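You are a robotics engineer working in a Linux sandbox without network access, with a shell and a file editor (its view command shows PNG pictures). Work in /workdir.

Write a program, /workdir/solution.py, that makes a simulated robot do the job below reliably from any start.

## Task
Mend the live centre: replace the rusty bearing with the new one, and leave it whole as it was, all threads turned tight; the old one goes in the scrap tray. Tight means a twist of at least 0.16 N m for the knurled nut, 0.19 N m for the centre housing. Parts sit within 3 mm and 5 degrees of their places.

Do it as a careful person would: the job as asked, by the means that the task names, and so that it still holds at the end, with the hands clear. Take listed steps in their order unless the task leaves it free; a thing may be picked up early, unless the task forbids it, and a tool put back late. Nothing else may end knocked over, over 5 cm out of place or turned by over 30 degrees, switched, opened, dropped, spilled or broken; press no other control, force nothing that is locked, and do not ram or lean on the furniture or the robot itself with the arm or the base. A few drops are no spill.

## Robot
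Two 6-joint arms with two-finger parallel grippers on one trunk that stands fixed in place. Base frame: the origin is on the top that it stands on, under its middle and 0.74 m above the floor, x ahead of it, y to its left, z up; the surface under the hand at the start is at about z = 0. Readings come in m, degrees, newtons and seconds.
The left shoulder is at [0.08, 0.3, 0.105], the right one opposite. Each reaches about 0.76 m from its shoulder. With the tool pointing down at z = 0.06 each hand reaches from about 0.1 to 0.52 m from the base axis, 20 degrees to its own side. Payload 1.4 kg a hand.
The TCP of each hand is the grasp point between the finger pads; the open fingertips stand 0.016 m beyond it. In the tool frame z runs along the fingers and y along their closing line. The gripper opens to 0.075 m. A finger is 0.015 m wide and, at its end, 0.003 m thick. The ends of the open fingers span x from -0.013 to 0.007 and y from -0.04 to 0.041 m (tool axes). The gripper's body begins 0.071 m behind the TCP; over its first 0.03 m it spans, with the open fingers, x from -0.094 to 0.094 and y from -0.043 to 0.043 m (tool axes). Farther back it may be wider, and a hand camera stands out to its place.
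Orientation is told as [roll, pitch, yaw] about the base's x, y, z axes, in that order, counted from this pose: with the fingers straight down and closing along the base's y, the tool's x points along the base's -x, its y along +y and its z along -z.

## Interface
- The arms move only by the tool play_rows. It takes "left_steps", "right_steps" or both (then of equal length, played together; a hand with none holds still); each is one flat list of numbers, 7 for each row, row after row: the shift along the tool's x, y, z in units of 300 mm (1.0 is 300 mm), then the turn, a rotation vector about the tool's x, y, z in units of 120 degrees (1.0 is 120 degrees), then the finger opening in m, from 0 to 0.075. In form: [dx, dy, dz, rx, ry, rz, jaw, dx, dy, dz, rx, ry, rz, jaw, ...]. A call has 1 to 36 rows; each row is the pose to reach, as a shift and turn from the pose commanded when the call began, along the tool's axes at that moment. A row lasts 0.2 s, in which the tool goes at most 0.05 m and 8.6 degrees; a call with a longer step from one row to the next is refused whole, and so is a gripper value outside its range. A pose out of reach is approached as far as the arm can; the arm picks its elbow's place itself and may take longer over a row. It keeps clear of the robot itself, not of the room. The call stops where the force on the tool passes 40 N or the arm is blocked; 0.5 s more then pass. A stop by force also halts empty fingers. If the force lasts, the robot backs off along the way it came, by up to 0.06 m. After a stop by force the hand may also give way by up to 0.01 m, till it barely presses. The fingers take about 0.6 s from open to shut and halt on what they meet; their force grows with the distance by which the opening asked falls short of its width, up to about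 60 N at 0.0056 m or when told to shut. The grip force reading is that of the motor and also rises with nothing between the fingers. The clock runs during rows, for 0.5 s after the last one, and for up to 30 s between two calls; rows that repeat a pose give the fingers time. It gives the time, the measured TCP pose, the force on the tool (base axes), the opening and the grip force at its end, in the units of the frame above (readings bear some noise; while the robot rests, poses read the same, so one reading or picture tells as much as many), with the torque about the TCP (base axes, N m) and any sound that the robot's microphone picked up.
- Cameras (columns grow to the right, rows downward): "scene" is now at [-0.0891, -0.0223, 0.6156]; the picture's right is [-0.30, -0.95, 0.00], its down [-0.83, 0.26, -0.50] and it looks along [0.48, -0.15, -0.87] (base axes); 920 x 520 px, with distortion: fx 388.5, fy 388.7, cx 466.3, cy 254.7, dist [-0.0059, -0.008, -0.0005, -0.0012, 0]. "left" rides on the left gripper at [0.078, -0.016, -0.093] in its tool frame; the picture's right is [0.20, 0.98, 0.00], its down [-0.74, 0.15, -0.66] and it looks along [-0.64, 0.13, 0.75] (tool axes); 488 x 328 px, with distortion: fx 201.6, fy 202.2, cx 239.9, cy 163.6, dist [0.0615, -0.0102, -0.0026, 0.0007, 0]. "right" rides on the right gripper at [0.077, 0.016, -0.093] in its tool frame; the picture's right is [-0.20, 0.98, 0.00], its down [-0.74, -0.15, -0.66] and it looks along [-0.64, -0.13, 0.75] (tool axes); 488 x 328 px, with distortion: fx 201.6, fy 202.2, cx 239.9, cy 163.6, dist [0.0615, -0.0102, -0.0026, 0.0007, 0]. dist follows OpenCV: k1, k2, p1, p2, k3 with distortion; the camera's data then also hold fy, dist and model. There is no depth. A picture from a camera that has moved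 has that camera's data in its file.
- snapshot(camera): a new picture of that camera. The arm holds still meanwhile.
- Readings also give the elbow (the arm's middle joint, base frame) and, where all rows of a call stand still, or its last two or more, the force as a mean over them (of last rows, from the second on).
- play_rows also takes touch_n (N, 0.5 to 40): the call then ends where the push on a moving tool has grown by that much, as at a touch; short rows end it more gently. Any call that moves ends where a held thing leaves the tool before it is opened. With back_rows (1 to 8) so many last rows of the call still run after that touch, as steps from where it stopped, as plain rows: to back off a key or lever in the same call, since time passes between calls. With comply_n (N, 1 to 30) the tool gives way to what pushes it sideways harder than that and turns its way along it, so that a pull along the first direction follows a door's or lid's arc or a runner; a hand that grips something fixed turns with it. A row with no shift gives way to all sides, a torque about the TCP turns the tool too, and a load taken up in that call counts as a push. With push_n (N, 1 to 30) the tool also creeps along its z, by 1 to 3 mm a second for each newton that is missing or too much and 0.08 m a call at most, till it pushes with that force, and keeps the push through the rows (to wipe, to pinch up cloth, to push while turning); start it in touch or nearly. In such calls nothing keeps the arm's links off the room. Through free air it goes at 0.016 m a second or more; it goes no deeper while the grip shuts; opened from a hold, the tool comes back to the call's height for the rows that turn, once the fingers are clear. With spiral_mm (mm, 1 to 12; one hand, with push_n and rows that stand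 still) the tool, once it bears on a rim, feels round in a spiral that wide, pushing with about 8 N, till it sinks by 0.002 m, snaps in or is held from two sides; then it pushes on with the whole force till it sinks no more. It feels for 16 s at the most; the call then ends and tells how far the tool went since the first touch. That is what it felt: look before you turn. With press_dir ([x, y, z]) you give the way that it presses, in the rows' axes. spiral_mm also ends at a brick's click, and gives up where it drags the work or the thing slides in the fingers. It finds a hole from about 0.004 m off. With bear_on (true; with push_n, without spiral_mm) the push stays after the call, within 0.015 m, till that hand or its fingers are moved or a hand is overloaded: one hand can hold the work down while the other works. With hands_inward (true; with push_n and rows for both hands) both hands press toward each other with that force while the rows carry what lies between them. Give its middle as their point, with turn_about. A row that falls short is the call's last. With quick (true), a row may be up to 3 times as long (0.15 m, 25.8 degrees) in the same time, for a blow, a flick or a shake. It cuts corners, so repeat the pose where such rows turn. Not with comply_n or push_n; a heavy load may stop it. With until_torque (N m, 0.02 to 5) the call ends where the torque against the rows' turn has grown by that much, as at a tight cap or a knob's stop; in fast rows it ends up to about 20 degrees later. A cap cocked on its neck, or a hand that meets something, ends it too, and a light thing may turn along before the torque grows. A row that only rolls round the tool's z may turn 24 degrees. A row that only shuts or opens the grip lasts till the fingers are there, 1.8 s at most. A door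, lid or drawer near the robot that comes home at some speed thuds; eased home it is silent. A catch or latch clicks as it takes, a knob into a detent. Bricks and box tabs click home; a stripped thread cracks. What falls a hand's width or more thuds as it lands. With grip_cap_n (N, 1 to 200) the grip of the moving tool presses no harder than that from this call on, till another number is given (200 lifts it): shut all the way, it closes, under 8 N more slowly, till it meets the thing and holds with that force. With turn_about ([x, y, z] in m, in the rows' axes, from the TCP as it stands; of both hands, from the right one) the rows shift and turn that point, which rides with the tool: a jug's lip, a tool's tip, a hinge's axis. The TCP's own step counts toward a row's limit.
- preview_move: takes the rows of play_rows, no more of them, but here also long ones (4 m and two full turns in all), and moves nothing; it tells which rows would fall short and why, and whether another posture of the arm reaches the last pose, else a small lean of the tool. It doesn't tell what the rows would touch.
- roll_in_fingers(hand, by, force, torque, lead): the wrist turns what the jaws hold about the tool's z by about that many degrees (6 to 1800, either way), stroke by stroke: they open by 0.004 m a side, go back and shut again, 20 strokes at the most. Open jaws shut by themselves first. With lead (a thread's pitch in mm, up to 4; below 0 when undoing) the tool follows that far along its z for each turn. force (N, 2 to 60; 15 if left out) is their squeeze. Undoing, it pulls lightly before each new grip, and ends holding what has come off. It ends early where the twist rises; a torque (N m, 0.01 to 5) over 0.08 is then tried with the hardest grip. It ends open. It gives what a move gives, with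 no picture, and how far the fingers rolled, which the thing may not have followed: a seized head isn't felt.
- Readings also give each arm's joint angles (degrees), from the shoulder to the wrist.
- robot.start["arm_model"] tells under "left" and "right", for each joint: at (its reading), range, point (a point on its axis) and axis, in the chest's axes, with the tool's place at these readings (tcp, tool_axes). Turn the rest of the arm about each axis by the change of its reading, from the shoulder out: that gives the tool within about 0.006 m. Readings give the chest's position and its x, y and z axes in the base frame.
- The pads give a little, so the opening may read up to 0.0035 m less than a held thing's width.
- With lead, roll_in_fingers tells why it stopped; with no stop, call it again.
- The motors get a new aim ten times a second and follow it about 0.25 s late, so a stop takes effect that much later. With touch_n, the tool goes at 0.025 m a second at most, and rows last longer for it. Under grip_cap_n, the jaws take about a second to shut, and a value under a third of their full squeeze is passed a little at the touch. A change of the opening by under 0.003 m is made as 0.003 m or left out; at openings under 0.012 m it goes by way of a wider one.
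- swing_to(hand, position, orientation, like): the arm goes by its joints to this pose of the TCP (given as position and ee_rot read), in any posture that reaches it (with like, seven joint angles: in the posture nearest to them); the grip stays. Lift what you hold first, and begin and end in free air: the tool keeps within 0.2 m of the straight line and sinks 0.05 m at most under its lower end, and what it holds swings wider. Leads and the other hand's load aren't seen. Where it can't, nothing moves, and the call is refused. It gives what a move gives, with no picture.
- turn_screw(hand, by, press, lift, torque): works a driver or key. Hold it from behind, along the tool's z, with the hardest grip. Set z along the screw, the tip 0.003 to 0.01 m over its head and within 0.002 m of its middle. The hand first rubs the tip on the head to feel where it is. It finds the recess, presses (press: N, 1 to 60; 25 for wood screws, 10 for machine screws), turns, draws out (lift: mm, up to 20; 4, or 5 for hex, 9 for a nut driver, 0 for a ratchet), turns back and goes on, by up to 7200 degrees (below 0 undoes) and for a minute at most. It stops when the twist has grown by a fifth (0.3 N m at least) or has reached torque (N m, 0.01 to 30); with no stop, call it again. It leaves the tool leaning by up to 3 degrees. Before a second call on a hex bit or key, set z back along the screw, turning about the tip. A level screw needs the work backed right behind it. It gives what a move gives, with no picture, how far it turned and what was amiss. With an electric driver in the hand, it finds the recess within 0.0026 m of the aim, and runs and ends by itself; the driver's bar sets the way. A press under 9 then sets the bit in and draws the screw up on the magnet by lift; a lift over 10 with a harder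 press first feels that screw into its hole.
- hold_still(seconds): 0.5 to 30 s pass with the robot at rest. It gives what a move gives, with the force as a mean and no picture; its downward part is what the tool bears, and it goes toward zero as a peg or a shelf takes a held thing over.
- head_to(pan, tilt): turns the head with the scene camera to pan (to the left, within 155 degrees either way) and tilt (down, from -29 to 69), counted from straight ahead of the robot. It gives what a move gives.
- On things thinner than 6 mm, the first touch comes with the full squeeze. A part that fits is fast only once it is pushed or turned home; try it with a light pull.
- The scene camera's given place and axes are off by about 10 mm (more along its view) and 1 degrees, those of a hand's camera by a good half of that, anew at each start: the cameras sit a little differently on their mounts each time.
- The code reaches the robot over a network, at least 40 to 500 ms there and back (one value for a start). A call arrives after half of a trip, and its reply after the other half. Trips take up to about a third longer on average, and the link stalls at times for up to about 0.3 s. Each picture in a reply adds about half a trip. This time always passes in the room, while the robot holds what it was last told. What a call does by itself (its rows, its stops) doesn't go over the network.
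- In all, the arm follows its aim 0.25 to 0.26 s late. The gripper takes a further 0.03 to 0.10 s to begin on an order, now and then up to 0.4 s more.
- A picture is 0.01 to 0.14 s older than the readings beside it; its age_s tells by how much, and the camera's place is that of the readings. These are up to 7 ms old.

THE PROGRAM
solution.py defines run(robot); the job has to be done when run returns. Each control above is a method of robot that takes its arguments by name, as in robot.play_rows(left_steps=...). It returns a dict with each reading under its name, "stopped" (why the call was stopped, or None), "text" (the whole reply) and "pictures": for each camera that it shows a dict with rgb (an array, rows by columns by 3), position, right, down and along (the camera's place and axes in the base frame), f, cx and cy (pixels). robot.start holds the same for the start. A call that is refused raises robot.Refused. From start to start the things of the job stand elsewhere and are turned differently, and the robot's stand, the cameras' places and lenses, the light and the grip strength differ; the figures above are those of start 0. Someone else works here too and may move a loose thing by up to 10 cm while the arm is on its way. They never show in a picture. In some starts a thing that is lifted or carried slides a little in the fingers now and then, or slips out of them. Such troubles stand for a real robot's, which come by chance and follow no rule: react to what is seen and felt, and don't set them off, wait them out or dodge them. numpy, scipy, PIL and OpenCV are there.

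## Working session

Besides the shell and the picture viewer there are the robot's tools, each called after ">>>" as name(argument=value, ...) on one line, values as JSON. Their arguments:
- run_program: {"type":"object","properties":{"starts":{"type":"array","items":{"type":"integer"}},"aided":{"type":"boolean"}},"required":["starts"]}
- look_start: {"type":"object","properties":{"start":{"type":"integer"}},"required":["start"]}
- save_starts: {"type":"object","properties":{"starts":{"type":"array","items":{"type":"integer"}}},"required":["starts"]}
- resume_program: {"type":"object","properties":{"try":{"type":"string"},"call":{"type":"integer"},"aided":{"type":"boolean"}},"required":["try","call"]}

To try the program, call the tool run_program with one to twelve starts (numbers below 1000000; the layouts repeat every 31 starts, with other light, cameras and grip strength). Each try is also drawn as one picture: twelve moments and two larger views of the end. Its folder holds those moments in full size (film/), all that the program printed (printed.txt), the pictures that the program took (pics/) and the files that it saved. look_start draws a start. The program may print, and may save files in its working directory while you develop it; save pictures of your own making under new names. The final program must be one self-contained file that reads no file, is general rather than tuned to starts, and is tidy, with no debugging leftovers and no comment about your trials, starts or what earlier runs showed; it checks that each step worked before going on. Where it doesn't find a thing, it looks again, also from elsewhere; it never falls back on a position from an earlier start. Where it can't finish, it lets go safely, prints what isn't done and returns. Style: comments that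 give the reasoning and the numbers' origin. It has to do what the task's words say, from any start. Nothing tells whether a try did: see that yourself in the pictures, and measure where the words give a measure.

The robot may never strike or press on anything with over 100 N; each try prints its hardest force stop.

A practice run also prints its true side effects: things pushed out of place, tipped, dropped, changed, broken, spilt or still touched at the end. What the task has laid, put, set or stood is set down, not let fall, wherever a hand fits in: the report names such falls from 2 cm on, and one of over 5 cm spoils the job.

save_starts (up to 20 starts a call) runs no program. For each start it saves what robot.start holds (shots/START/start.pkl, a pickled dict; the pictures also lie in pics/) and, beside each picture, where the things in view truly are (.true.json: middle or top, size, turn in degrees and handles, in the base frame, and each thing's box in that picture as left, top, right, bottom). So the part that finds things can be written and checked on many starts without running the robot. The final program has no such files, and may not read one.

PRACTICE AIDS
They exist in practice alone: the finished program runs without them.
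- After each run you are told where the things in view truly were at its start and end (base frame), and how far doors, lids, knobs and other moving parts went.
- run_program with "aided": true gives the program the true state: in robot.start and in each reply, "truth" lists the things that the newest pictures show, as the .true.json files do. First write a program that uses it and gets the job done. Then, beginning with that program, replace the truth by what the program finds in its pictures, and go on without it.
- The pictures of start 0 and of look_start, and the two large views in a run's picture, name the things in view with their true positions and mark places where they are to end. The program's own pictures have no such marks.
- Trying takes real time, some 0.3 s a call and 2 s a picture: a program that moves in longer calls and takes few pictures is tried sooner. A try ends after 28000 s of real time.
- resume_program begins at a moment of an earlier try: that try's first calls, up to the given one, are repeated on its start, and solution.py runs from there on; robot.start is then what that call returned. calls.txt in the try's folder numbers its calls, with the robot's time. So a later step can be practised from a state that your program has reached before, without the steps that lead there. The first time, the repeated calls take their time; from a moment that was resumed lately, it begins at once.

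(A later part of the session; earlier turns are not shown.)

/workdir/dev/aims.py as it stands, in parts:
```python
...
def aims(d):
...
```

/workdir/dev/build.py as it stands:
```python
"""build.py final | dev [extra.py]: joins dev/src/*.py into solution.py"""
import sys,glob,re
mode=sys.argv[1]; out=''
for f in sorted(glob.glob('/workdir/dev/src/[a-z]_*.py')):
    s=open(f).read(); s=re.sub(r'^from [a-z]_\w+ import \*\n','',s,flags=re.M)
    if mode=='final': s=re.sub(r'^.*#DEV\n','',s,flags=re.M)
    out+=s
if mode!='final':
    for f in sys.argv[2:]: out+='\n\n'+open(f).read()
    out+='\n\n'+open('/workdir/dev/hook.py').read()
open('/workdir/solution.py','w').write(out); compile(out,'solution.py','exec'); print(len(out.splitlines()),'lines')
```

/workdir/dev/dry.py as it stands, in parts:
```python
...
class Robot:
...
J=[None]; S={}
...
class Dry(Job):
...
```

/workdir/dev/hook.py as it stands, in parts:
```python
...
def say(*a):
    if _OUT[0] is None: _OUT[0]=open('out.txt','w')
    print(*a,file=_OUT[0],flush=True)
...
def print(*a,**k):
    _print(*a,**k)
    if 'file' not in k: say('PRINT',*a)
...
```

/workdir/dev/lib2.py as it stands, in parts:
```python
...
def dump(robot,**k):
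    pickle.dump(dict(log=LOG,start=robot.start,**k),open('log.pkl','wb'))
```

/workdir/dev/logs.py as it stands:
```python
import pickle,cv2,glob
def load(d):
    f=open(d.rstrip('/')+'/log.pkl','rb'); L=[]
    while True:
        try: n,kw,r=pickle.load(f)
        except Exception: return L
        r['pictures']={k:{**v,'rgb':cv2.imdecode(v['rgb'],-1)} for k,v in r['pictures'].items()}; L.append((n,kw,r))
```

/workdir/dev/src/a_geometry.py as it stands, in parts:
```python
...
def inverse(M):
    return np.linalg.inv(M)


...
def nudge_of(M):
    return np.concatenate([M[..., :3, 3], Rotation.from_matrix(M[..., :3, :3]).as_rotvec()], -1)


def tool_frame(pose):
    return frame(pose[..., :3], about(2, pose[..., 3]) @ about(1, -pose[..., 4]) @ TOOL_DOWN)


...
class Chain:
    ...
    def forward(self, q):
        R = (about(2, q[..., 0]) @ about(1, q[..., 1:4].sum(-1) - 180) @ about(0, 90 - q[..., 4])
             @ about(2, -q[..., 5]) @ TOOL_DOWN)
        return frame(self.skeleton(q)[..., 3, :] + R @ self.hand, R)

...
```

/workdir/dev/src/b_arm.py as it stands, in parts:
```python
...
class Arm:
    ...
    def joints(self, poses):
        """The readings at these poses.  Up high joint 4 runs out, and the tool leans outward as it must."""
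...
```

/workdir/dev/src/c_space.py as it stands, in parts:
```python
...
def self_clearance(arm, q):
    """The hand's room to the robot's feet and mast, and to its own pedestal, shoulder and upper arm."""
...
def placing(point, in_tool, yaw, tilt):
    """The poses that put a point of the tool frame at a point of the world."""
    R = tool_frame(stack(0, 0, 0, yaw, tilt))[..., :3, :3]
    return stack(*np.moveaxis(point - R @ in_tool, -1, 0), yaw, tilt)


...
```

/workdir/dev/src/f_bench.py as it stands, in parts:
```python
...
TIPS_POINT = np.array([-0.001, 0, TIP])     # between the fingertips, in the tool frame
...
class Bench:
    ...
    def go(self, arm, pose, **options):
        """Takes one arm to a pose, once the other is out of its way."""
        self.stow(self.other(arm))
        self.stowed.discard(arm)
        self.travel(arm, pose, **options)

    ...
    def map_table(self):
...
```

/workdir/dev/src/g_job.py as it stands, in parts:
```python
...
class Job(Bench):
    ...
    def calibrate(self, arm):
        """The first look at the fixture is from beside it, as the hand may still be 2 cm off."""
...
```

```bash
cd /workdir; cat > /tmp/w/nut.py <<'E'
import sys; sys.path.insert(0,'/workdir/dev')
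from aims import *
for k,a,q0,a0,am,q,r,kw in aims(sys.argv[1]):
    if int(sys.argv[2])<=k<=int(sys.argv[3]):
        T={t['name']:t for t in r.get('truth') or []}; n=T.get(sys.argv[4],{}); s=T.get('green seal',{})
        print(k,'yaw',r[a.side+'_ee_rot'][2],'T',r[a.side+'_ft_torque'][2],'o',a.opening,'g',a.squeeze,kw.get('grip_cap_n'),'nut',n.get('centre'),n.get('turn'),n.get('turn_deg'),'seal',s.get('turn'),s.get('turn_deg'),[l for l in r['text'].split('\n') if 'sound' in l or 'hear' in l or 'stopped' in l],r.get('sound'))
print(n); print([k for k in r if k not in('pictures',)])
E
python3 /tmp/w/nut.py runs/026_start25 306 320 'knurled nut'; python3 /tmp/w/nut.py runs/026_start14 381 386 'knurled nut' | head -6
```

```text
306 yaw -66.3 T 0.08 o 0.0287 g 30.9 38.80379520229145 nut [0.19, -0.11, 0.125] None None seal None None [] None
307 yaw -66.3 T 0.08 o 0.0287 g 30.4 38.80379520229145 nut [0.19, -0.11, 0.124] None None seal None None [] None
308 yaw -66.6 T 0.08 o 0.0287 g 30.7 38.80379520229145 nut [0.19, -0.11, 0.123] None None seal None None [] None
309 yaw -66.2 T 0.05 o 0.0287 g 33.9 38.80379520229145 nut [0.19, -0.11, 0.122] None None seal None None [] None
310 yaw -64.9 T 0.53 o 0.0283 g 29.8 38.80379520229145 nut [0.19, -0.11, 0.121] None None seal None None [] None
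311 yaw 31.0 T 0.14 o 0.0283 g 27.8 38.80379520229145 nut [0.19, -0.11, 0.121] None None seal None None [] None
312 yaw 31.0 T 0.17 o 0.0283 g 28.1 38.80379520229145 nut [0.19, -0.11, 0.121] None None seal None None [] None
313 yaw 30.8 T 0.12 o 0.0283 g 27.9 38.80379520229145 nut [0.19, -0.11, 0.121] None None seal None None [] None
314 yaw 31.1 T 0.15 o 0.0283 g 27.6 38.80379520229145 nut [0.19, -0.11, 0.121] None None seal None None [] None
315 yaw 31.0 T 0.04 o 0.0553 g 0.1 None nut [0.19, -0.11, 0.121] None None seal None None [] None
316 yaw 31.3 T -0.03 o 0.0553 g 0.1 None nut [0.19, -0.11, 0.121] None None seal None None [] None
317 yaw 58.8 T -0.01 o 0.0 g 40.4 38.80379520229145 nut [0.19, -0.11, 0.121] None None seal None None ['stopped in row 17 (right hand): the held thing left the tool; the commanded pose is now the measured one'] None
318 yaw 58.8 T -0.02 o 0.0549 g 0.1 None nut [0.19, -0.11, 0.121] None None seal None None [] None
319 yaw 58.7 T -0.03 o 0.0549 g 0.1 None nut [0.19, -0.11, 0.121] None None seal None None [] None
320 yaw 35.4 T -0.01 o 0.0 g 39.9 38.80379520229145 nut [0.19, -0.11, 0.121] None None seal None None ['stopped in row 17 (right hand): the held thing left the tool; the commanded pose is now the measured one'] None
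{'name': 'knurled nut', 'centre': [0.19, -0.11, 0.121], 'size': [0.03, 0.03, 0.012], 'yaw': 132.0, 'tilt': 0, 'foot_top_z': [0.115, 0.127]}
['stopped', 'text', 'clock', 'left_position', 'left_ee_rot', 'left_contact_force', 'left_ft_torque', 'left_opening', 'left_grip_force', 'left_joint angles', 'left_elbow', 'right_position', 'right_ee_rot', 'right_contact_force', 'right_ft_torque', 'right_opening', 'right_grip_force', 'right_joint angles', 'right_elbow', "right joints allow a turn about the tool's z of", 'chest position', 'chest axes', 'head pan, tilt', 'truth']
381 yaw 179.3 T 0.09 o 0.0286 g 30.9 38.80379520229145 nut [0.19, 0.09, 0.124] None None seal None None [] None
382 yaw 179.6 T 0.04 o 0.0288 g 31.1 38.80379520229145 nut [0.19, 0.09, 0.123] None None seal None None [] None
383 yaw 179.1 T 0.05 o 0.0291 g 30.8 38.80379520229145 nut [0.19, 0.09, 0.122] None None seal None None [] None
384 yaw -178.8 T 0.3 o 0.0291 g 31.1 38.80379520229145 nut [0.19, 0.09, 0.121] None None seal None None [] None
385 yaw -81.7 T 0.47 o 0.0288 g 31.4 38.80379520229145 nut [0.19, 0.09, 0.121] None None seal None None [] None
386 yaw -83.4 T -0.06 o 0.0549 g 0.0 None nut [0.19, 0.09, 0.121] None None seal None None [] None
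```

```bash
cd /workdir; sed -i "s/n.get('turn'),n.get('turn_deg'),'seal',s.get('turn'),s.get('turn_deg')/n.get('yaw'),'seal',s.get('yaw')/; /^print(n)/d" /tmp/w/nut.py; python3 /tmp/w/nut.py runs/026_start25 306 315 'knurled nut'; python3 /tmp/w/nut.py runs/026_start14 381 386 'knurled nut'; python3 /tmp/w/nut.py runs/026_start14 405 422 'centre housing';  python3 /tmp/w/nut.py runs/026_start25 30 42 'knurled nut'; f=runs/026_start9/out.txt; n=$(grep -n "=== knurled nut: mount" $f | sed -n 2p | cut -d: -f1); sed -n "$n,\$p" $f | grep "touch\|pull\|PRINT\|T knurled\|stroke" | head -60 | cut -c1-110
```

```text
306 yaw -66.3 T 0.08 o 0.0287 g 30.9 38.80379520229145 nut [0.19, -0.11, 0.125] -32.0 seal -77.0 [] None
307 yaw -66.3 T 0.08 o 0.0287 g 30.4 38.80379520229145 nut [0.19, -0.11, 0.124] 88.0 seal -77.0 [] None
308 yaw -66.6 T 0.08 o 0.0287 g 30.7 38.80379520229145 nut [0.19, -0.11, 0.123] -153.0 seal -77.0 [] None
309 yaw -66.2 T 0.05 o 0.0287 g 33.9 38.80379520229145 nut [0.19, -0.11, 0.122] -30.0 seal -77.0 [] None
310 yaw -64.9 T 0.53 o 0.0283 g 29.8 38.80379520229145 nut [0.19, -0.11, 0.121] 132.0 seal -77.0 [] None
311 yaw 31.0 T 0.14 o 0.0283 g 27.8 38.80379520229145 nut [0.19, -0.11, 0.121] 132.0 seal -77.0 [] None
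312 yaw 31.0 T 0.17 o 0.0283 g 28.1 38.80379520229145 nut [0.19, -0.11, 0.121] 132.0 seal -77.0 [] None
313 yaw 30.8 T 0.12 o 0.0283 g 27.9 38.80379520229145 nut [0.19, -0.11, 0.121] 132.0 seal -77.0 [] None
314 yaw 31.1 T 0.15 o 0.0283 g 27.6 38.80379520229145 nut [0.19, -0.11, 0.121] 132.0 seal -77.0 [] None
315 yaw 31.0 T 0.04 o 0.0553 g 0.1 None nut [0.19, -0.11, 0.121] 132.0 seal -77.0 [] None
381 yaw 179.3 T 0.09 o 0.0286 g 30.9 38.80379520229145 nut [0.19, 0.09, 0.124] 71.0 seal -172.0 [] None
382 yaw 179.6 T 0.04 o 0.0288 g 31.1 38.80379520229145 nut [0.19, 0.09, 0.123] -171.0 seal -172.0 [] None
383 yaw 179.1 T 0.05 o 0.0291 g 30.8 38.80379520229145 nut [0.19, 0.09, 0.122] -54.0 seal -172.0 [] None
384 yaw -178.8 T 0.3 o 0.0291 g 31.1 38.80379520229145 nut [0.19, 0.09, 0.121] 97.0 seal -172.0 [] None
385 yaw -81.7 T 0.47 o 0.0288 g 31.4 38.80379520229145 nut [0.19, 0.09, 0.121] 97.0 seal -172.0 [] None
386 yaw -83.4 T -0.06 o 0.0549 g 0.0 None nut [0.19, 0.09, 0.121] 97.0 seal -172.0 [] None
405 yaw -62.4 T 0.03 o 0.0224 g 52.0 None nut [0.187, 0.088, 0.209] -109.0 seal None [] None
406 yaw -62.4 T 0.02 o 0.0224 g 51.7 None nut [0.188, 0.086, 0.209] -109.0 seal None [] None
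407 yaw -62.9 T 0.03 o 0.0224 g 51.9 None nut [0.187, 0.088, 0.207] -109.0 seal None [] None
408 yaw -62.8 T 0.02 o 0.0224 g 52.0 None nut [0.187, 0.086, 0.193] -110.0 seal None [] None
409 yaw -62.6 T -0.06 o 0.0224 g 52.2 None nut [0.188, 0.086, 0.17] -109.0 seal None [] None
410 yaw -62.7 T 0.07 o 0.0224 g 52.0 None nut [0.188, 0.086, 0.149] -109.0 seal None [] None
411 yaw -62.8 T -0.04 o 0.0221 g 52.2 None nut [0.19, 0.09, 0.129] -113.0 seal None [] None
412 yaw -62.4 T 0.04 o 0.0381 g 0.0 None nut [0.19, 0.09, 0.129] -113.0 seal None [] None
413 yaw 180.0 T 0.08 o 0.023 g 52.5 50.84688995215311 nut [0.19, 0.09, 0.128] 12.0 seal None [] None
414 yaw -179.9 T 0.04 o 0.0232 g 51.4 50.84688995215311 nut [0.19, 0.09, 0.127] 139.0 seal None [] None
415 yaw 179.7 T 0.09 o 0.0227 g 52.0 50.84688995215311 nut [0.19, 0.09, 0.126] -97.0 seal None [] None
416 yaw 179.9 T 0.06 o 0.023 g 51.8 50.84688995215311 nut [0.19, 0.09, 0.125] 25.0 seal None [] None
417 yaw -176.6 T 0.68 o 0.023 g 52.1 50.84688995215311 nut [0.19, 0.09, 0.124] -111.0 seal None [] None
418 yaw -81.2 T 0.46 o 0.023 g 51.5 50.84688995215311 nut [0.19, 0.09, 0.124] -111.0 seal None [] None
419 yaw -82.7 T 0.0 o 0.0468 g 0.0 None nut [0.19, 0.09, 0.124] -111.0 seal None [] None
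421 yaw -83.4 T 0.03 o 0.0468 g 0.1 None nut [0.19, 0.09, 0.124] -111.0 seal None [] None
422 yaw -23.8 T -0.07 o 0.0398 g 0.1 None nut [0.19, 0.09, 0.124] -111.0 seal None [] None
31 yaw -18.8 T 0.05 o 0.0227 g 51.9 None nut None None seal None [] None
32 yaw -18.9 T 0.06 o 0.0227 g 51.8 None nut None None seal None [] None
33 yaw -18.7 T 0.05 o 0.0567 g 0.1 None nut None None seal None [] None
34 yaw -18.8 T 0.07 o 0.0567 g 0.0 None nut None None seal None [] None
35 yaw 57.2 T 0.05 o 0.0497 g 0.0 None nut None None seal None [] None
36 yaw 56.8 T 0.03 o 0.0497 g 0.0 None nut None None seal None [] None
38 yaw 56.7 T 0.09 o 0.0497 g 0.0 None nut [0.19, -0.11, 0.121] -90.0 seal -89.0 [] None
39 yaw 56.7 T 0.05 o 0.0458 g 0.1 None nut [0.19, -0.11, 0.121] -90.0 seal -89.0 [] None
40 yaw 175.7 T -0.06 o 0.0287 g 51.5 200 nut [0.19, -0.11, 0.122] 151.0 seal -89.0 [] None
41 yaw 175.4 T -0.06 o 0.0287 g 51.7 200 nut [0.19, -0.11, 0.123] 30.0 seal -89.0 [] None
42 yaw 175.9 T -0.05 o 0.0287 g 51.5 200 nut [0.19, -0.11, 0.124] -91.0 seal -89.0 [] None
        T knurled nut [0.19, -0.063, 0.143] tilt 1 z [0.137, 0.15]
        T knurled nut [0.188, -0.063, 0.136] tilt 1 z [0.129, 0.142]
        T knurled nut [0.189, -0.062, 0.139] tilt 0 z [0.133, 0.145]
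        T knurled nut [0.187, -0.064, 0.131] tilt 1 z [0.125, 0.137]
  touch: over -1.9 depth 5 side [-0.53 -2.46]
        T knurled nut [0.185, -0.061, 0.131] tilt 0 z [0.125, 0.137]
        T knurled nut [0.186, -0.059, 0.139] tilt 1 z [0.132, 0.145]
  pull: rose 7.6
PRINT The knurled nut did not go on; trying again.
        T knurled nut [0.19, -0.06, 0.145] tilt 1 z [0.138, 0.151]
        T knurled nut [0.188, -0.062, 0.139] tilt 1 z [0.133, 0.145]
        T knurled nut [0.187, -0.063, 0.131] tilt 2 z [0.124, 0.137]
  touch: over -1.0 depth 5 side [-0.62 -1.29]
        T knurled nut [0.185, -0.061, 0.131] tilt 2 z [0.124, 0.137]
        T knurled nut [0.186, -0.058, 0.139] tilt 2 z [0.132, 0.145]
  pull: rose 7.4
PRINT The knurled nut did not go on; trying again.
        T knurled nut [0.19, -0.061, 0.144] tilt 2 z [0.138, 0.151]
        T knurled nut [0.188, -0.06, 0.146] tilt 2 z [0.139, 0.152]
        T knurled nut [0.19, -0.062, 0.139] tilt 1 z [0.133, 0.145]
        T knurled nut [0.189, -0.063, 0.137] tilt 1 z [0.131, 0.144]
        T knurled nut [0.189, -0.064, 0.131] tilt 1 z [0.125, 0.137]
  touch: over -0.6 depth 5 side [-1.21 -1.17]
        T knurled nut [0.188, -0.062, 0.131] tilt 2 z [0.124, 0.137]
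        T knurled nut [0.192, -0.057, 0.136] tilt 1 z [0.13, 0.143]
  pull: rose 5.5
PRINT The knurled nut did not go on; trying again.
        T knurled nut [0.194, -0.059, 0.146] tilt 1 z [0.14, 0.152]
        T knurled nut [0.189, -0.059, 0.146] tilt 1 z [0.139, 0.152]
        T knurled nut [0.189, -0.06, 0.14] tilt 0 z [0.134, 0.147]
        T knurled nut [0.188, -0.062, 0.131] tilt 0 z [0.125, 0.137]
  touch: over -1.0 depth 5 side [-0.51 -1.46]
        T knurled nut [0.19, -0.06, 0.13] tilt 0 z [0.124, 0.136]
        T knurled nut [0.191, -0.058, 0.134] tilt 1 z [0.128, 0.14]
  pull: rose 4.2
PRINT The knurled nut did not go on; trying again.
        T knurled nut [0.19, -0.059, 0.143] tilt 1 z [0.137, 0.15]
        T knurled nut [0.187, -0.06, 0.147] tilt 1 z [0.14, 0.153]
        T knurled nut [0.186, -0.062, 0.142] tilt 1 z [0.136, 0.149]
        T knurled nut [0.186, -0.063, 0.131] tilt 1 z [0.125, 0.137]
  touch: over -1.1 depth 5 side [-0.77 -1.45]
        T knurled nut [0.185, -0.059, 0.131] tilt 2 z [0.124, 0.138]
        T knurled nut [0.186, -0.058, 0.138] tilt 2 z [0.131, 0.144]
  pull: rose 6.4
PRINT The knurled nut did not go on; trying again.
        T knurled nut [0.19, -0.06, 0.145] tilt 1 z [0.139, 0.151]
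        T knurled nut [0.187, -0.063, 0.139] tilt 1 z [0.133, 0.146]
        T knurled nut [0.186, -0.066, 0.131] tilt 1 z [0.125, 0.137]
  touch: over -0.7 depth 5 side [-0.36 -1.67]
        T knurled nut [0.185, -0.063, 0.131] tilt 1 z [0.124, 0.137]
        T knurled nut [0.186, -0.06, 0.139] tilt 2 z [0.132, 0.145]
  pull: rose 7.2
PRINT The knurled nut did not go on; trying again.
        T knurled nut [0.19, -0.062, 0.144] tilt 1 z [0.137, 0.15]
        T knurled nut [0.187, -0.06, 0.145] tilt 1 z [0.139, 0.151]
        T knurled nut [0.186, -0.064, 0.138] tilt 1 z [0.132, 0.145]
        T knurled nut [0.19, -0.062, 0.141] tilt 1 z [0.134, 0.147]
        T knurled nut [0.188, -0.065, 0.131] tilt 1 z [0.125, 0.137]
  touch: over -0.5 depth 5 side [-1.27 -0.49]
        T knurled nut [0.19, -0.062, 0.139] tilt 2 z [0.132, 0.145]
```

```bash
cd /workdir; grep -A14 "does not get tight" runs/026_start25/out.txt | cut -c1-190 | head -16; f=runs/026_start9/out.txt; n=$(grep -n "=== knurled nut: mount" $f | sed -n 2p | cut -d: -f1); sed -n "$n,\$p" $f | grep "held\|fixture\|grasp" | head -14 | cut -c1-170; grep -n -m3 -B12 -A3 "came down on" runs/026_start1/out.txt | cut -c1-170 | head -40
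```

```text
PRINT Knurled nut: it does not get tight; trying again.
=== knurled nut: mount
    #315 t=592.1 play_ r n=3 p=[189.8, -104.5, 134.4] e=[3.2, 0.5, 31.0] F=[-1.0, -2.5, -1.6] Tz=0.04 o=0.0553 g=0.1 
    #316 t=593.5 play_ r n=4 p=[191.2, -103.5, 158.5] e=[3.2, 0.3, 31.3] F=[-1.4, -2.0, -1.9] Tz=-0.03 o=0.0553 g=0.1 
  swing (np.int64(245), np.int64(-125), np.int64(120), 0)
    #317 t=599.2 play_ r n=24 p=[175.2, -126.5, 138.1] e=[3.0, 4.6, 58.8] F=[-0.2, 1.1, 0.9] Tz=-0.01 o=0.0 g=40.4 ['stopped in row 17 (right hand): the held thing left the tool; the command
  stroke turned -1.17 twist 0.01 lag [0. 0. 0. 0. 0. 0.]
PRINT Knurled nut: the fingers lost it in turning; trying again.
=== knurled nut: mount
    #318 t=600.8 play_ r n=3 p=[175.3, -126.7, 138.1] e=[3.1, 4.6, 58.8] F=[-0.4, -0.4, -0.3] Tz=-0.02 o=0.0549 g=0.1 
    #319 t=601.8 play_ r n=2 p=[178.2, -122.7, 158.8] e=[3.0, 2.1, 58.7] F=[0.1, 1.3, -1.4] Tz=-0.03 o=0.0549 g=0.1 
  swing (np.int64(245), np.int64(-125), np.int64(120), 0)
    #320 t=607.6 play_ r n=23 p=[168.7, -121.0, 138.8] e=[3.3, 5.9, 35.4] F=[0.6, 0.6, 0.5] Tz=-0.01 o=0.0 g=39.9 ['stopped in row 17 (right hand): the held thing left the tool; the commande
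  stroke turned -1.17 twist 0.01 lag [0. 0. 0. 0. 0. 0.]
PRINT Knurled nut: the fingers lost it in turning; trying again.
  fixture [1.00: o1.00 c1.00 t0.84]  [-0.14  0.64 -0.04  1.53 -0.95  2.46  8.14 -4.85  1.31 -0.08 -0.46] shift [-0.17  0.96 -0.45  0.05  0.13]
  held knurled nut [0.87: o0.87 c0.94 t0.93] [0.001, -0.0003, -0.0033, 0.0004, 0.0133, -0.0] tint [-1.09 -0.36 -0.08]
  grasp [-0.95 -0.3  20.27] level at 1.1
  held est-true mm [ 1.63  1.85 -1.49] tilt est 1.0 true 0
  held est-true mm [-0.03  1.46 -1.88] tilt est 1.0 true 0
  fixture [1.00: o1.00 c1.00 t0.83]  [-0.15  0.6  -0.09  1.37 -0.8   2.2   8.15 -4.87  1.24 -0.08 -0.46] shift [0.98 0.4  0.18 0.25 0.25]
  held knurled nut [0.87: o0.87 c0.94 t0.94] [-0.0002, -0.0, 0.0002, 0.0002, -0.002, 0.0] tint [-1.07 -0.36 -0.08]
  grasp [-0.79 -0.33 20.1 ] level at 1.0
  held est-true mm [ 2.35  1.61 -2.08] tilt est 0.9 true 1
  held est-true mm [ 2.21  2.86 -1.06] tilt est 1.2 true 1
  fixture [1.00: o1.00 c1.00 t0.82]  [-0.09  0.59 -0.13  1.32 -0.99  2.32  8.13 -4.87  1.27 -0.08 -0.47] shift [-0.69  0.72  0.15 -0.06  0.09]
  held knurled nut [0.87: o0.87 c0.93 t0.93] [0.0, 0.0, 0.0002, 0.0001, -0.0004, 0.0] tint [-1.13 -0.36 -0.08]
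  grasp [-0.8  -0.32 19.95] level at 1.0
  held est-true mm [ 2.45  1.4  -1.87] tilt est 0.7 true 2
66-  stance yaw_rel 0 tilt 34 room 39
67-    #31 t=82.7 play_ l n=17 p=[180.1, 519.6, 156.5] e=[-0.3, -38.9, 59.7] F=[-0.5, -0.1, -4.0] Tz=-0.05 o=0.0203 g=50.0 
68-        T centre housing [0.178, 0.498, 0.085] tilt 2 z [0.006, 0.165]
69-    #32 snapshot left
70-  held centre housing [0.36: o0.36 c0.58 t0.60] [-0.0057, 0.0001, -0.0052, 0.0042, -0.0889, 0.0] tint [-0.55 -0.03 -0.01]
71-  grasp [66.95  0.   96.04] level at 34.4
72-  held est-true mm [ 5.84 15.87 25.56] tilt est 1.0 true 3
73-    #33 t=84.6 play_ l n=4 p=[181.1, 523.3, 151.3] e=[-0.1, -41.9, 59.7] F=[1.9, -0.9, 1.0] Tz=-0.01 o=0.02 g=50.3 
74-        T centre housing [0.18, 0.502, 0.079] tilt 3 z [-0.001, 0.159]
75-    #34 t=86.7 play_ l n=7 p=[189.3, 542.9, 152.6] e=[0.8, -47.3, 59.2] F=[0.4, -1.2, 4.7] Tz=-0.03 o=0.02 g=49.4 
76-        T centre housing [0.186, 0.513, 0.081] tilt 12 z [-0.002, 0.164]
77-  touch: over 26.6 depth 5 side [13.6  26.68]
78:PRINT Centre housing: it came down on something; trying again.
79-=== centre housing: park
80-    #35 t=87.8 play_ l n=2 p=[191.5, 542.8, 153.8] e=[-0.4, -47.6, 59.9] F=[0.0, -2.1, -1.4] Tz=-0.03 o=0.02 g=50.0 
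81-  housing spot [0.18 0.51 0.  ] 0.04192095317551742 0.07
--
83-    #36 t=89.6 play_ l n=4 p=[179.7, 523.7, 161.7] e=[2.0, -40.1, 43.7] F=[-0.1, -1.5, -8.9] Tz=0.02 o=0.02 g=50.1 
84-        T centre housing [0.167, 0.495, 0.092] tilt 15 z [0.008, 0.176]
85-    #37 snapshot left
86-        T centre housing [0.168, 0.497, 0.091] tilt 13 z [0.008, 0.175]
87-  held centre housing [0.25: o0.25 c0.41 t0.75] [-0.008, -0.0006, -0.0004, 0.0045, -0.2439, 0.0] tint [-1.12 -0.13 -0.03]
88-  grasp [66.95  0.   96.04] level at 34.4
89-  held est-true mm [16.79 21.67 24.61] tilt est 2.4 true 13
90-    #38 t=91.5 play_ l n=4 p=[179.9, 524.1, 152.1] e=[3.1, -41.8, 42.7] F=[-0.3, -0.9, 1.3] Tz=0.0 o=0.02 g=49.8 
91-        T centre housing [0.17, 0.498, 0.081] tilt 11 z [-0.002, 0.164]
92-    #39 t=93.6 play_ l n=7 p=[189.8, 539.7, 150.1] e=[3.8, -46.2, 42.7] F=[-0.5, -1.0, 5.9] Tz=0.02 o=0.02 g=49.7 
93-        T centre housing [0.176, 0.507, 0.081] tilt 19 z [-0.003, 0.166]
94-  touch: over 24.2 depth 5 side [14.4  23.17]
95:PRINT Centre housing: it came down on something; trying again.
96-=== centre housing: park
97-    #40 t=94.7 play_ l n=2 p=[192.4, 542.5, 156.3] e=[2.0, -47.5, 44.0] F=[0.1, -1.7, -8.9] Tz=0.06 o=0.02 g=50.1 
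98-        T centre housing [0.186, 0.519, 0.082] tilt 7 z [0.0, 0.163]
--
101-    #41 t=96.5 play_ l n=4 p=[179.7, 524.0, 161.0] e=[1.8, -39.8, 43.6] F=[-1.0, -1.7, -7.4] Tz=0.01 o=0.02 g=50.0 
102-        T centre housing [0.168, 0.497, 0.091] tilt 12 z [0.007, 0.174]
103-    #42 snapshot left
104-        T centre housing [0.169, 0.498, 0.09] tilt 10 z [0.008, 0.173]
105-  held centre housing [0.35: o0.35 c0.44 t0.74] [-0.0065, -0.0007, -0.0015, 0.0046, -0.2462, 0.0] tint [-1.06 -0.08 -0.02]
106-  grasp [66.95  0.   96.04] level at 34.4
```

```bash
cd /workdir; c(){ sed -E 's/ play_ / /; s/ Tz=[-0-9.]+//' | cut -c1-200; }; sed -n 56,66p runs/026_start1/out.txt | c; echo ...; grep -B9 -A16 "red bearing slipped" runs/026_start1/out.txt | c; echo ----15;  grep -B9 -A14 "rusty bearing slipped" runs/026_start15/out.txt | c
```

```text
    #24 t=68.9 l n=6 p=[182.3, 181.6, 176.7] e=[-3.0, -38.4, -33.8] F=[1.0, 0.1, 1.9] o=0.0499 g=0.1 
    #25 t=70.2 l n=3 p=[185.0, 180.8, 173.0] e=[-2.6, -37.3, -33.8] F=[-0.3, 0.6, 1.3] o=0.0499 g=0.0 
    #26 t=71.5 l n=3 p=[183.0, 181.1, 176.0] e=[-3.0, -38.3, -33.7] F=[0.4, -0.7, 1.1] o=0.0499 g=0.1 
    #27 t=72.8 l n=3 p=[185.7, 181.6, 172.3] e=[-2.2, -37.1, -33.8] F=[0.1, 0.1, 0.4] o=0.0499 g=0.0 
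    #28 t=74.2 l n=3 p=[185.5, 181.0, 172.4] e=[-2.4, -37.2, -33.9] F=[-0.8, 0.3, 2.1] o=0.0226 g=49.9 
    #29 t=76.2 l n=6 p=[192.4, 178.2, 197.2] e=[-4.4, -40.0, -17.0] F=[1.8, -0.5, -0.2] o=0.0203 g=49.9 
    #30 t=78.1 l n=6 p=[190.7, 178.7, 266.5] e=[-4.8, -39.1, -16.5] F=[1.4, 1.2, -10.3] o=0.0203 g=50.6 
        T centre housing [0.186, 0.19, 0.198] tilt 1 z [0.119, 0.276]
=== centre housing: park
  housing spot [0.18 0.51 0.  ] 0.03774162762425265 0.07
  stance yaw_rel 0 tilt 34 room 39
...
  mounted red bearing [1.00: o1.00 c1.00 t0.68] [0.191, 0.1893, 0.097, -0.0] tint [-0.85  0.56 -0.41]
    #128 t=274.9 l n=3 p=[185.9, 181.5, 114.4] e=[-2.6, -2.1, -9.9] F=[-0.4, -0.2, 1.2] o=0.0497 g=0.1 
    #129 t=276.3 l n=3 p=[186.3, 182.7, 114.7] e=[-2.2, -2.1, -9.9] F=[-1.3, 0.2, -1.6] o=0.0497 g=0.0 
    #130 t=277.6 l n=3 p=[187.4, 181.3, 114.6] e=[-2.6, -2.4, -9.9] F=[-1.5, 0.4, -1.4] o=0.0497 g=0.1 
    #131 t=279.9 l n=3 p=[187.4, 180.9, 114.7] e=[-2.3, -2.6, -9.9] F=[-0.9, 1.4, 0.3] o=0.0307 g=18.7 
    #132 t=281.7 l n=6 p=[186.4, 182.3, 122.9] e=[-2.4, -2.1, -9.8] F=[-1.5, 1.5, -2.5] o=0.0307 g=18.5 
        T red bearing [0.19, 0.19, 0.11] tilt 0 z [0.105, 0.114]
    #133 t=284.2 l n=4 p=[186.3, 183.4, 158.0] e=[-2.5, -2.4, -9.9] F=[-2.2, -0.3, -1.5] o=0.0023 g=0.1 ['stopped in row 4 (left hand): the held thing left the tool; the commanded pose is now the meas
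        T red bearing [0.19, 0.19, 0.102] tilt 0 z [0.097, 0.106]
PRINT Red bearing: the red bearing slipped out; trying again.
=== red bearing: park
    #134 t=285.9 l n=3 p=[187.4, 183.7, 157.9] e=[-2.2, -2.5, -10.0] F=[1.0, -0.9, 0.4] o=0.0554 g=0.1 
    #135 t=286.9 l n=2 p=[186.7, 183.4, 160.5] e=[-2.5, -2.4, -9.8] F=[-0.7, 0.0, -2.1] o=0.0554 g=0.1 
  stance yaw_rel -40 tilt 10 room 35
    #136 t=289.2 l n=7 p=[170.4, 279.0, 174.0] e=[13.1, -16.9, -82.6] F=[-0.2, -1.4, 1.2] o=0.0554 g=0.1 
    #137 snapshot left
  fixture [1.00: o1.00 c0.97 t0.63]  [-0.35  1.17  0.4   1.84 -1.61  0.07 10.37  1.69  3.9  -0.04 -0.54] shift [ 0.8   2.48  1.34 -0.14 -0.59]
  mounted red bearing [0.43: o0.87 c0.29 t0.27] [0.1916, 0.1906, 0.0984, -0.0] tint [-0.02 -0.01 -0.18]
  stance yaw_rel 30 tilt 10 room 43
    #138 t=292.7 l n=9 p=[268.8, 265.9, 416.0] e=[-2.4, -67.6, -6.6] F=[-0.4, 2.7, -2.0] o=0.0403 g=0.0 
    #139 t=296.1 r n=12 p=[211.3, 100.9, 169.5] e=[-7.7, -22.0, 107.2] F=[0.9, 3.9, 2.4] o=0.04 g=0.1 
    #140 snapshot right
  fixture [0.86: o1.00 c0.96 t0.43]  [-0.06  0.34  0.57  3.03  0.04  1.82 15.36 -2.44  0.64 -0.11 -0.76] shift [  9.77 -14.46  -3.02  -1.73  -2.71]
  stance yaw_rel 105 tilt 0 room -15
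PRINT Red bearing: the hand has no room there; trying again.
=== red bearing: park
----15
  fixture [1.00: o1.00 c1.00 t0.75]  [ 0.19  0.32 -0.2  -0.03  1.17 -2.95  2.66  0.43  0.95 -0.07 -0.75] shift [ 1.88 -0.66  0.01 -0.46 -0.01]
  mounted rusty bearing [0.91: o0.91 c0.96 t0.70] [0.1396, -0.1111, 0.0536, -0.0] tint [-1.05  0.02 -0.08]
    #134 t=298.7 r n=3 p=[132.7, -111.3, 69.4] e=[1.8, 0.4, 63.8] F=[0.1, 0.4, 1.2] o=0.0499 g=0.1 
    #135 t=300.0 r n=3 p=[133.0, -109.2, 69.1] e=[1.9, -0.1, 64.1] F=[-1.3, -2.2, -1.0] o=0.0499 g=0.0 
    #136 t=302.3 r n=3 p=[133.6, -108.8, 69.4] e=[2.0, -0.1, 64.6] F=[0.0, -3.3, 0.6] o=0.0339 g=17.0 
    #137 t=304.2 r n=6 p=[133.0, -110.3, 77.0] e=[1.9, 0.3, 64.4] F=[1.8, -0.8, -2.9] o=0.0339 g=16.7 
        T rusty bearing [0.14, -0.11, 0.065] tilt 0 z [0.059, 0.07]
    #138 t=306.3 r n=7 p=[134.8, -109.3, 139.1] e=[1.9, 0.4, 63.8] F=[0.1, -1.9, -1.9] o=0.0164 g=0.0 ['stopped in row 5 (right hand): the held thing left the tool; the commanded pose is now the measu
        T rusty bearing [0.14, -0.11, 0.058] tilt 0 z [0.052, 0.063]
PRINT Rusty bearing: the rusty bearing slipped out; trying again.
=== rusty bearing: scrap
    #139 t=308.0 r n=3 p=[135.5, -109.0, 138.9] e=[1.6, 0.3, 64.0] F=[0.8, 0.3, 0.4] o=0.055 g=0.0 
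    #140 t=309.1 r n=2 p=[136.0, -109.0, 160.7] e=[1.8, 0.1, 63.8] F=[-1.2, -3.1, -2.1] o=0.055 g=0.1 
  stance yaw_rel 20 tilt 10 room 39
    #141 t=310.6 r n=4 p=[127.5, -206.6, 171.6] e=[0.6, -13.6, 83.9] F=[-0.9, 1.7, 2.8] o=0.055 g=0.1 
    #142 snapshot right
  fixture [1.00: o1.00 c1.00 t0.53]  [ 0.29  0.39 -0.26  0.31  0.83 -3.14  2.49 -0.08  0.79 -0.09 -0.76] shift [-1.68 -0.72 -0.15  0.34 -0.13]
  mounted rusty bearing [0.82: o0.82 c0.96 t0.97] [0.1403, -0.1098, 0.0511, 0.0] tint [-0.85  0.28 -0.11]
  stance yaw_rel 15 tilt 0 room 18
    #143 t=312.7 r n=4 p=[136.0, -109.8, 157.9] e=[1.7, -0.5, 79.5] F=[-0.5, -3.4, -2.4] o=0.0503 g=0.1 
    #144 t=314.8 r n=7 p=[134.3, -109.5, 69.6] e=[1.3, -0.4, 78.9] F=[0.8, -0.5, 1.6] o=0.0503 g=0.1 
    #145 snapshot right
  fixture [1.00: o1.00 c0.98 t0.65]  [ 0.18  0.45 -0.54  0.41  0.95 -3.14  2.64  0.48  0.12 -0.08 -0.76] shift [ 1.16  1.19  0.25 -0.11  0.09]
  mounted rusty bearing [0.85: o0.85 c0.96 t0.71] [0.14, -0.1108, 0.0533, 0.0] tint [-0.99  0.03 -0.08]
```

```bash
cd /workdir; c(){ sed -E 's/ play_ / /; s/ Tz=[-0-9.]+//' | cut -c1-230; }; f=runs/026_start15/out.txt; n=$(grep -n "=== new bearing" $f | head -1 | cut -d: -f1); sed -n "$n,\$p" $f | head -42 | c; grep "T knurled" $f | tail -3; echo ---4; f=runs/026_start4/out.txt; n=$(grep -n "=== new bearing" $f | head -1 | cut -d: -f1); sed -n "$n,\$p" $f | head -22 | c; tail -8 $f | c
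```

```text
=== new bearing: mount
  stance yaw_rel 0 tilt 10 room 31
    #159 t=339.6 r n=11 p=[283.1, -296.6, 406.3] e=[7.3, -64.1, -6.9] F=[-0.5, -0.7, -2.7] o=0.0402 g=0.1 
    #160 t=342.7 l n=11 p=[117.0, -15.5, 173.0] e=[-1.7, -10.1, -78.6] F=[0.3, 3.7, -2.8] o=0.0402 g=0.1 
    #161 snapshot left
  fixture [0.95: o0.95 c0.94 t0.66]  [-0.07  0.7   0.53  2.03  0.26 -0.84  9.96  1.04  4.76 -0.28 -0.62] shift [ 3.51 11.52  2.37  0.69 -2.49]
  stance yaw_rel -30 tilt 20 room 13
    #162 t=345.9 l n=7 p=[172.0, -35.4, 46.6] e=[1.3, -22.4, -101.6] F=[0.1, -0.2, 2.0] o=0.053 g=0.0 
    #163 snapshot left
  loose new bearing [1.00: o1.00 c0.99 t0.63] [0.1728, -0.0303, 0.0016, 0.0] off [-1.92 -0.33  1.63] tint [-0.43 -1.12 -0.12]
    #164 t=348.0 l n=5 p=[169.9, -37.2, 26.4] e=[1.6, -22.5, -102.1] F=[0.9, 0.2, 0.9] o=0.053 g=0.0 
    #165 t=349.4 l n=4 p=[169.4, -37.1, 21.6] e=[1.6, -22.4, -102.2] F=[-0.3, 2.3, 14.5] o=0.053 g=0.1 
  touch: over 4.6 depth 5 side [-0.72  0.05]
    #166 t=352.4 l n=3 p=[168.5, -37.8, 22.0] e=[1.7, -22.5, -102.4] F=[1.5, 0.4, 6.7] o=0.0339 g=15.8 
    #167 t=354.1 l n=3 p=[169.0, -33.5, 49.9] e=[1.4, -22.0, -102.1] F=[0.2, 0.0, -1.6] o=0.0339 g=17.7 
        T new bearing [0.172, -0.026, 0.032] tilt 1 z [0.027, 0.038]
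=== new bearing: mount
  stance yaw_rel 30 tilt 20 room 22
    #168 t=356.2 l n=6 p=[91.6, 81.9, 48.9] e=[-2.3, -22.4, -47.8] F=[1.1, -2.0, 0.5] o=0.0339 g=17.3 
        T new bearing [0.101, 0.09, 0.032] tilt 1 z [0.026, 0.038]
    #169 snapshot left
  held new bearing [1.00: o1.00 c0.88 t0.79] [0.0007, 0.0002, -0.0027, -0.0008, -0.0014, 0.0] tint [-0.48 -0.74 -0.13]
  grasp [ 0.62  0.18 19.4 ] level at 19.9
  held est-true mm [1.16 0.28 3.52] tilt est 0.7 true 1
  bare 0.8380062
    #170 t=358.6 l n=7 p=[89.9, 85.4, 29.1] e=[-1.4, -20.8, -48.3] F=[-4.5, 4.5, 24.9] o=0.0339 g=19.3 
        T new bearing [0.098, 0.093, 0.017] tilt 4 z [0.01, 0.024]
  touch: over 10.7 depth 5 side [-4.26  4.18]
    #171 t=360.1 l n=3 p=[88.6, 80.7, 33.0] e=[-2.8, -21.8, -48.0] F=[-2.4, -1.4, 2.0] o=0.0491 g=0.1 
        T new bearing [0.102, 0.092, 0.011] tilt 23 z [-0.002, 0.025]
        T knurled nut [0.13, 0.1, 0.006] tilt 0 z [0.0, 0.012]
    #172 t=361.4 l n=3 p=[87.2, 80.5, 68.9] e=[-2.3, -21.9, -47.7] F=[0.4, -0.5, -2.2] o=0.0491 g=0.0 
=== new bearing: mount
  stance yaw_rel -105 tilt 0 room 30
    #173 t=364.6 l n=11 p=[270.3, 241.1, 414.7] e=[1.9, -67.0, -16.5] F=[-0.1, -0.9, -3.2] o=0.0402 g=0.1 
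    #174 t=368.4 r n=15 p=[96.7, 95.4, 61.7] e=[0.2, 1.6, -23.7] F=[0.1, 0.1, 1.4] o=0.0534 g=0.1 
    #175 snapshot right
  loose new bearing [0.46: o0.46 c0.83 t0.73] [0.102, 0.0892, 0.0023, 0.0] off [ 1.51 -5.34 -8.22] tint [-0.26 -1.09 -0.12]
PRINT Looking for the new bearing.
    #176 snapshot right
  spy new bearing [0.43: o0.43 c0.74 t0.64] [0.1019, 0.0888, 0.0005, -0.0] tint [-0.26 -1.08 -0.11]
    #177 t=373.0 r n=13 p=[268.4, -241.8, 412.7] e=[8.2, -65.5, 6.5] F=[-0.7, -0.4, -2.3] o=0.0413 g=0.1 
        T knurled nut [0.139, 0.031, 0.006] tilt 0 z [0.0, 0.012]
        T knurled nut [0.126, 0.099, 0.006] tilt 0 z [0.0, 0.012]
        T knurled nut [0.13, 0.1, 0.006] tilt 0 z [0.0, 0.012]
---4
=== new bearing: mount
  stance yaw_rel -40 tilt -10 room 2
    #147 t=337.2 r n=19 p=[49.0, -171.7, 72.5] e=[-2.5, 15.1, 58.8] F=[1.1, 1.6, 6.5] o=0.053 g=0.0 ["right hand out of reach, approached as far as the arm can: row 17 (row 17: the arm would meet the robot's body; short by 0.018 m
    #148 t=338.2 swing r n=0 p=[49.0, -173.1, 73.6] e=[-2.6, 15.6, 58.7] F=[0.0, 1.9, 4.2] o=0.053 g=0.1 ["stopped (right hand): the arm was blocked (hand on the robot's body); the commanded pose is now the measured one"]
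PRINT New bearing: the arm was stopped on its way; trying again.
=== new bearing: mount
    #149 t=339.4 r n=2 p=[49.0, -173.1, 73.7] e=[-2.6, 15.6, 58.7] F=[-0.4, 0.5, 3.2] o=0.053 g=0.1 
  stance yaw_rel -40 tilt -10 room -3
PRINT New bearing: the hand has no room there; trying again.
=== new bearing: mount
    #150 t=340.6 r n=2 p=[49.0, -173.0, 73.7] e=[-2.6, 15.6, 58.7] F=[-0.6, 0.1, 1.4] o=0.053 g=0.1 
  stance yaw_rel -40 tilt -10 room -3
PRINT New bearing: the hand has no room there; trying again.
=== new bearing: mount
    #151 t=341.8 r n=2 p=[49.0, -173.0, 73.8] e=[-2.6, 15.6, 58.7] F=[-1.0, 0.3, 2.0] o=0.053 g=0.1 
  stance yaw_rel 30 tilt -20 room -1
PRINT New bearing: the hand has no room there; trying again.
=== new bearing: mount
    #152 t=343.0 r n=2 p=[49.0, -173.0, 73.8] e=[-2.6, 15.6, 58.7] F=[-0.5, 0.5, 2.2] o=0.053 g=0.1 
  stance yaw_rel -40 tilt -10 room -3
PRINT New bearing: the hand has no room there; trying again.
=== new bearing: mount
    #159 t=351.5 r n=2 p=[48.9, -172.8, 74.1] e=[-2.5, 15.6, 58.7] F=[0.4, 0.4, 1.3] o=0.053 g=0.1 
  stance yaw_rel -40 tilt -10 room -3
PRINT New bearing: the hand has no room there; trying again.
PRINT Not done: the new bearing would not go where it belongs.
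    #160 t=352.7 r n=2 p=[48.9, -172.8, 74.1] e=[-2.5, 15.6, 58.7] F=[0.3, 0.8, 1.9] o=0.053 g=0.1 
    #161 t=356.4 r n=12 p=[264.7, -240.9, 413.1] e=[-5.3, -65.6, 17.5] F=[-0.9, 1.9, -2.6] o=0.0415 g=0.1 
PRINT In letting go: the arm was stopped on its way.
END sim 356.4 calls 161 real 415 cpu 10
```

```bash
cd /workdir; grep -n "T knurled\|^===" runs/026_start15/out.txt | cut -c1-70 | sed -n 3,24p; cat > dev/x7.py <<'E'
def run(robot):
    job=Job(robot); job.map_table(); arm=job.arm; job.calibrate(arm)
    arm.error=np.zeros(11)
    spot=np.array([0.029,-0.181,0]); out=[]
    job.go(arm,np.array([0.10,-0.12,0.12,50,-5]),jaw=0.045,rest=2)
    M0=arm.chain.forward(arm.aim)
    def ok(p,jaw):
        poses=np.array([np.r_[p[:3]+[0.01,0.05,0.05],p[3:]],p])
        rows=nudge_of(inverse(M0)@tool_frame(poses)); rows=np.c_[rows[:,:3]/.3,rows[:,3:]/np.radians(120),[jaw]*2]
        r=robot.robot.preview_move(right_steps=rows.ravel().tolist()); t=r['text']
        return ('short' not in t), t
    for jaw in (0.045,):
      for yaw in range(0,141,10):
        for tilt in (10,0,-10,-20,-30):
            lo,hi=-0.016,0.032; why=''
            for _ in range(4):
                m=(lo+hi)/2; p=placing(spot+[0,m,0],TIPS_POINT,yaw,tilt); g,t=ok(p,jaw)
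                if g: hi=m
                else: lo=m; why=t
            out.append((jaw,yaw,tilt,hi,why)); say(jaw,yaw,tilt,round(hi*1000),why[-150:].replace('\n',' '))
    _pk.dump(out,open('prev.pkl','wb'))
E
python3 dev/build.py dev dev/x7.py
```

```text
81:=== knurled nut: park
91:        T knurled nut [0.14, -0.11, 0.121] tilt 0 z [0.115, 0.127]
101:        T knurled nut [0.14, -0.11, 0.123] tilt 0 z [0.117, 0.129]
106:        T knurled nut [0.14, -0.11, 0.125] tilt 0 z [0.119, 0.131]
111:        T knurled nut [0.14, -0.11, 0.127] tilt 0 z [0.121, 0.133]
116:        T knurled nut [0.14, -0.11, 0.129] tilt 0 z [0.123, 0.135]
121:        T knurled nut [0.14, -0.11, 0.13] tilt 2 z [0.124, 0.137]
124:        T knurled nut [0.14, -0.11, 0.13] tilt 0 z [0.124, 0.136]
133:        T knurled nut [0.141, -0.11, 0.138] tilt 0 z [0.132, 0.144
135:        T knurled nut [0.141, -0.11, 0.145] tilt 0 z [0.139, 0.151
136:=== knurled nut: park
139:        T knurled nut [0.138, 0.029, 0.037] tilt 0 z [0.031, 0.043
146:        T knurled nut [0.139, 0.031, 0.006] tilt 0 z [0.0, 0.012]
150:=== green seal: park
163:=== green seal: park
177:=== red bearing: park
190:=== red bearing: park
205:=== distance ring: park
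226:=== distance ring: park
240:=== thrust race: park
253:=== thrust race: park
267:=== brass spacer: park
1673 lines
```

>>> run_program(starts=[4], aided=true)

```text
start 4: the program ran to its end; ended at 98 s after 309 calls; force stops 0; side effects: none; picture: runs/027_start4/film.png
truly, at the start (base frame, m): new bearing middle [0.029, -0.181, 0.006], turned 107.0 degrees; centre housing middle [0.212, -0.156, 0.124], turned -45.0 degrees; scrap top [0.453, -0.382, 0.004], turned -43.0 degrees; scrap tray middle [0.453, -0.382, 0.013], turned -43.0 degrees; leaflet middle [0.449, -0.003, 0.133], turned -39.0 degrees
truly, at the end (base frame, m): new bearing middle [0.029, -0.181, 0.006], turned 107.0 degrees; centre housing middle [0.212, -0.156, 0.124], turned -45.0 degrees; leaflet middle [0.449, -0.003, 0.133], turned -39.0 degrees
```

```bash
cd /workdir; cat > /tmp/w/p4.py <<'E'
import sys; sys.path.insert(0,'/workdir/dev'); sys.argv=sys.argv[:1]
from dry import *
from g_job import *
import re
O=pickle.load(open('runs/027_start4/prev.pkl','rb')); job=Dry(Robot(4)); J[0]=job; S.update(rows=0,calls=0,looks=0,warn=[],step='',swing={},hous=9,spots=[]); job.map_table(); arm=job.arm; arm.error=np.zeros(11)
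T={}
for jaw,yaw,tilt,hi,why in O:
    ms=np.arange(-0.016,0.04,0.001); p=placing(np.array([0.029,-0.181,0])+np.outer(ms,[0,1,0]),TIPS_POINT,yaw,tilt); c=self_clearance(arm,arm.joints(p))
    m=re.findall(r'\((row.*?); short',why); w=(m[-1][7:] if m else '')
    T[yaw,tilt]=f"{hi*1000:4.0f}/{ms[np.argmax(c>0)]*1000 if (c>0).any() else 99:3.0f} {'body' if 'meet' in w else w[:8]:8s}"
print('needed +y shift robot/model; tilts 10 0 -10 -20 -30')
for yaw in range(0,141,10): print(yaw,*[T[yaw,t] for t in (10,0,-10,-20,-30)])
E
python3 /tmp/w/p4.py; grep -n "T knurled\|^===" runs/026_start15/out.txt | cut -c1-70 | sed -n 25,36p
```

```text
needed +y shift robot/model; tilts 10 0 -10 -20 -30
0   32/ 37 body       32/ 37 body       32/ 38 body       32/ 39 body       32/ 39 body    
10   29/ 37 body       29/ 35 body       32/ 34 body       32/ 33 body       32/ 32 body    
20   29/ 36 body       32/ 32 body       32/ 29 body       29/ 27 body       29/ 24 body    
30   32/ 34 body       32/ 28 body       29/ 23 body       26/ 19 body       20/ 14 body    
40   32/ 31 body       29/ 23 body       26/ 17 body       20/ 11 body       14/  5 body    
50   32/ 27 body       26/ 18 body       20/ 10 body       11/  3 body        8/  1 body    
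60   29/ 22 body       23/ 12 body       14/  3 body        8/ -2 body        2/ -3 body    
70   26/ 16 body       17/  5 body        8/ -5 body       32/ -6 body       32/ -7 body    
80   20/ 34 body       11/ 17 body       32/ -8 body       32/-11 body       32/-12 body    
90   32/ 99 body       32/ 99 body       32/ 12 body       32/-15 body       32/-16 body    
100   32/ 99 body       32/ 99 body       32/ 23 body       32/ -9 body       32/ 99 body    
110   32/ 99 body       32/ 99 body       32/ 28 body       32/ -3 body       32/-16 body    
120   32/ 99 body       32/ 99 body       32/ 99 body       32/  0 body       32/-16 body    
130   32/ 99 body       32/ 99 body       32/ 23 body       32/ -1 body       32/-16 body    
140   29/ 34 body       32/ 28 body       32/ 15 body       32/ -4 body       32/-16 body    
270:        T knurled nut [0.126, 0.099, 0.006] tilt 0 z [0.0, 0.012]
281:=== brass spacer: park
295:=== rusty bearing: scrap
310:=== rusty bearing: scrap
331:=== rusty bearing: scrap
346:=== new bearing: mount
362:=== new bearing: mount
376:        T knurled nut [0.13, 0.1, 0.006] tilt 0 z [0.0, 0.012]
378:=== new bearing: mount
429:=== new bearing: mount
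479:=== new bearing: mount
529:=== new bearing: mount
```

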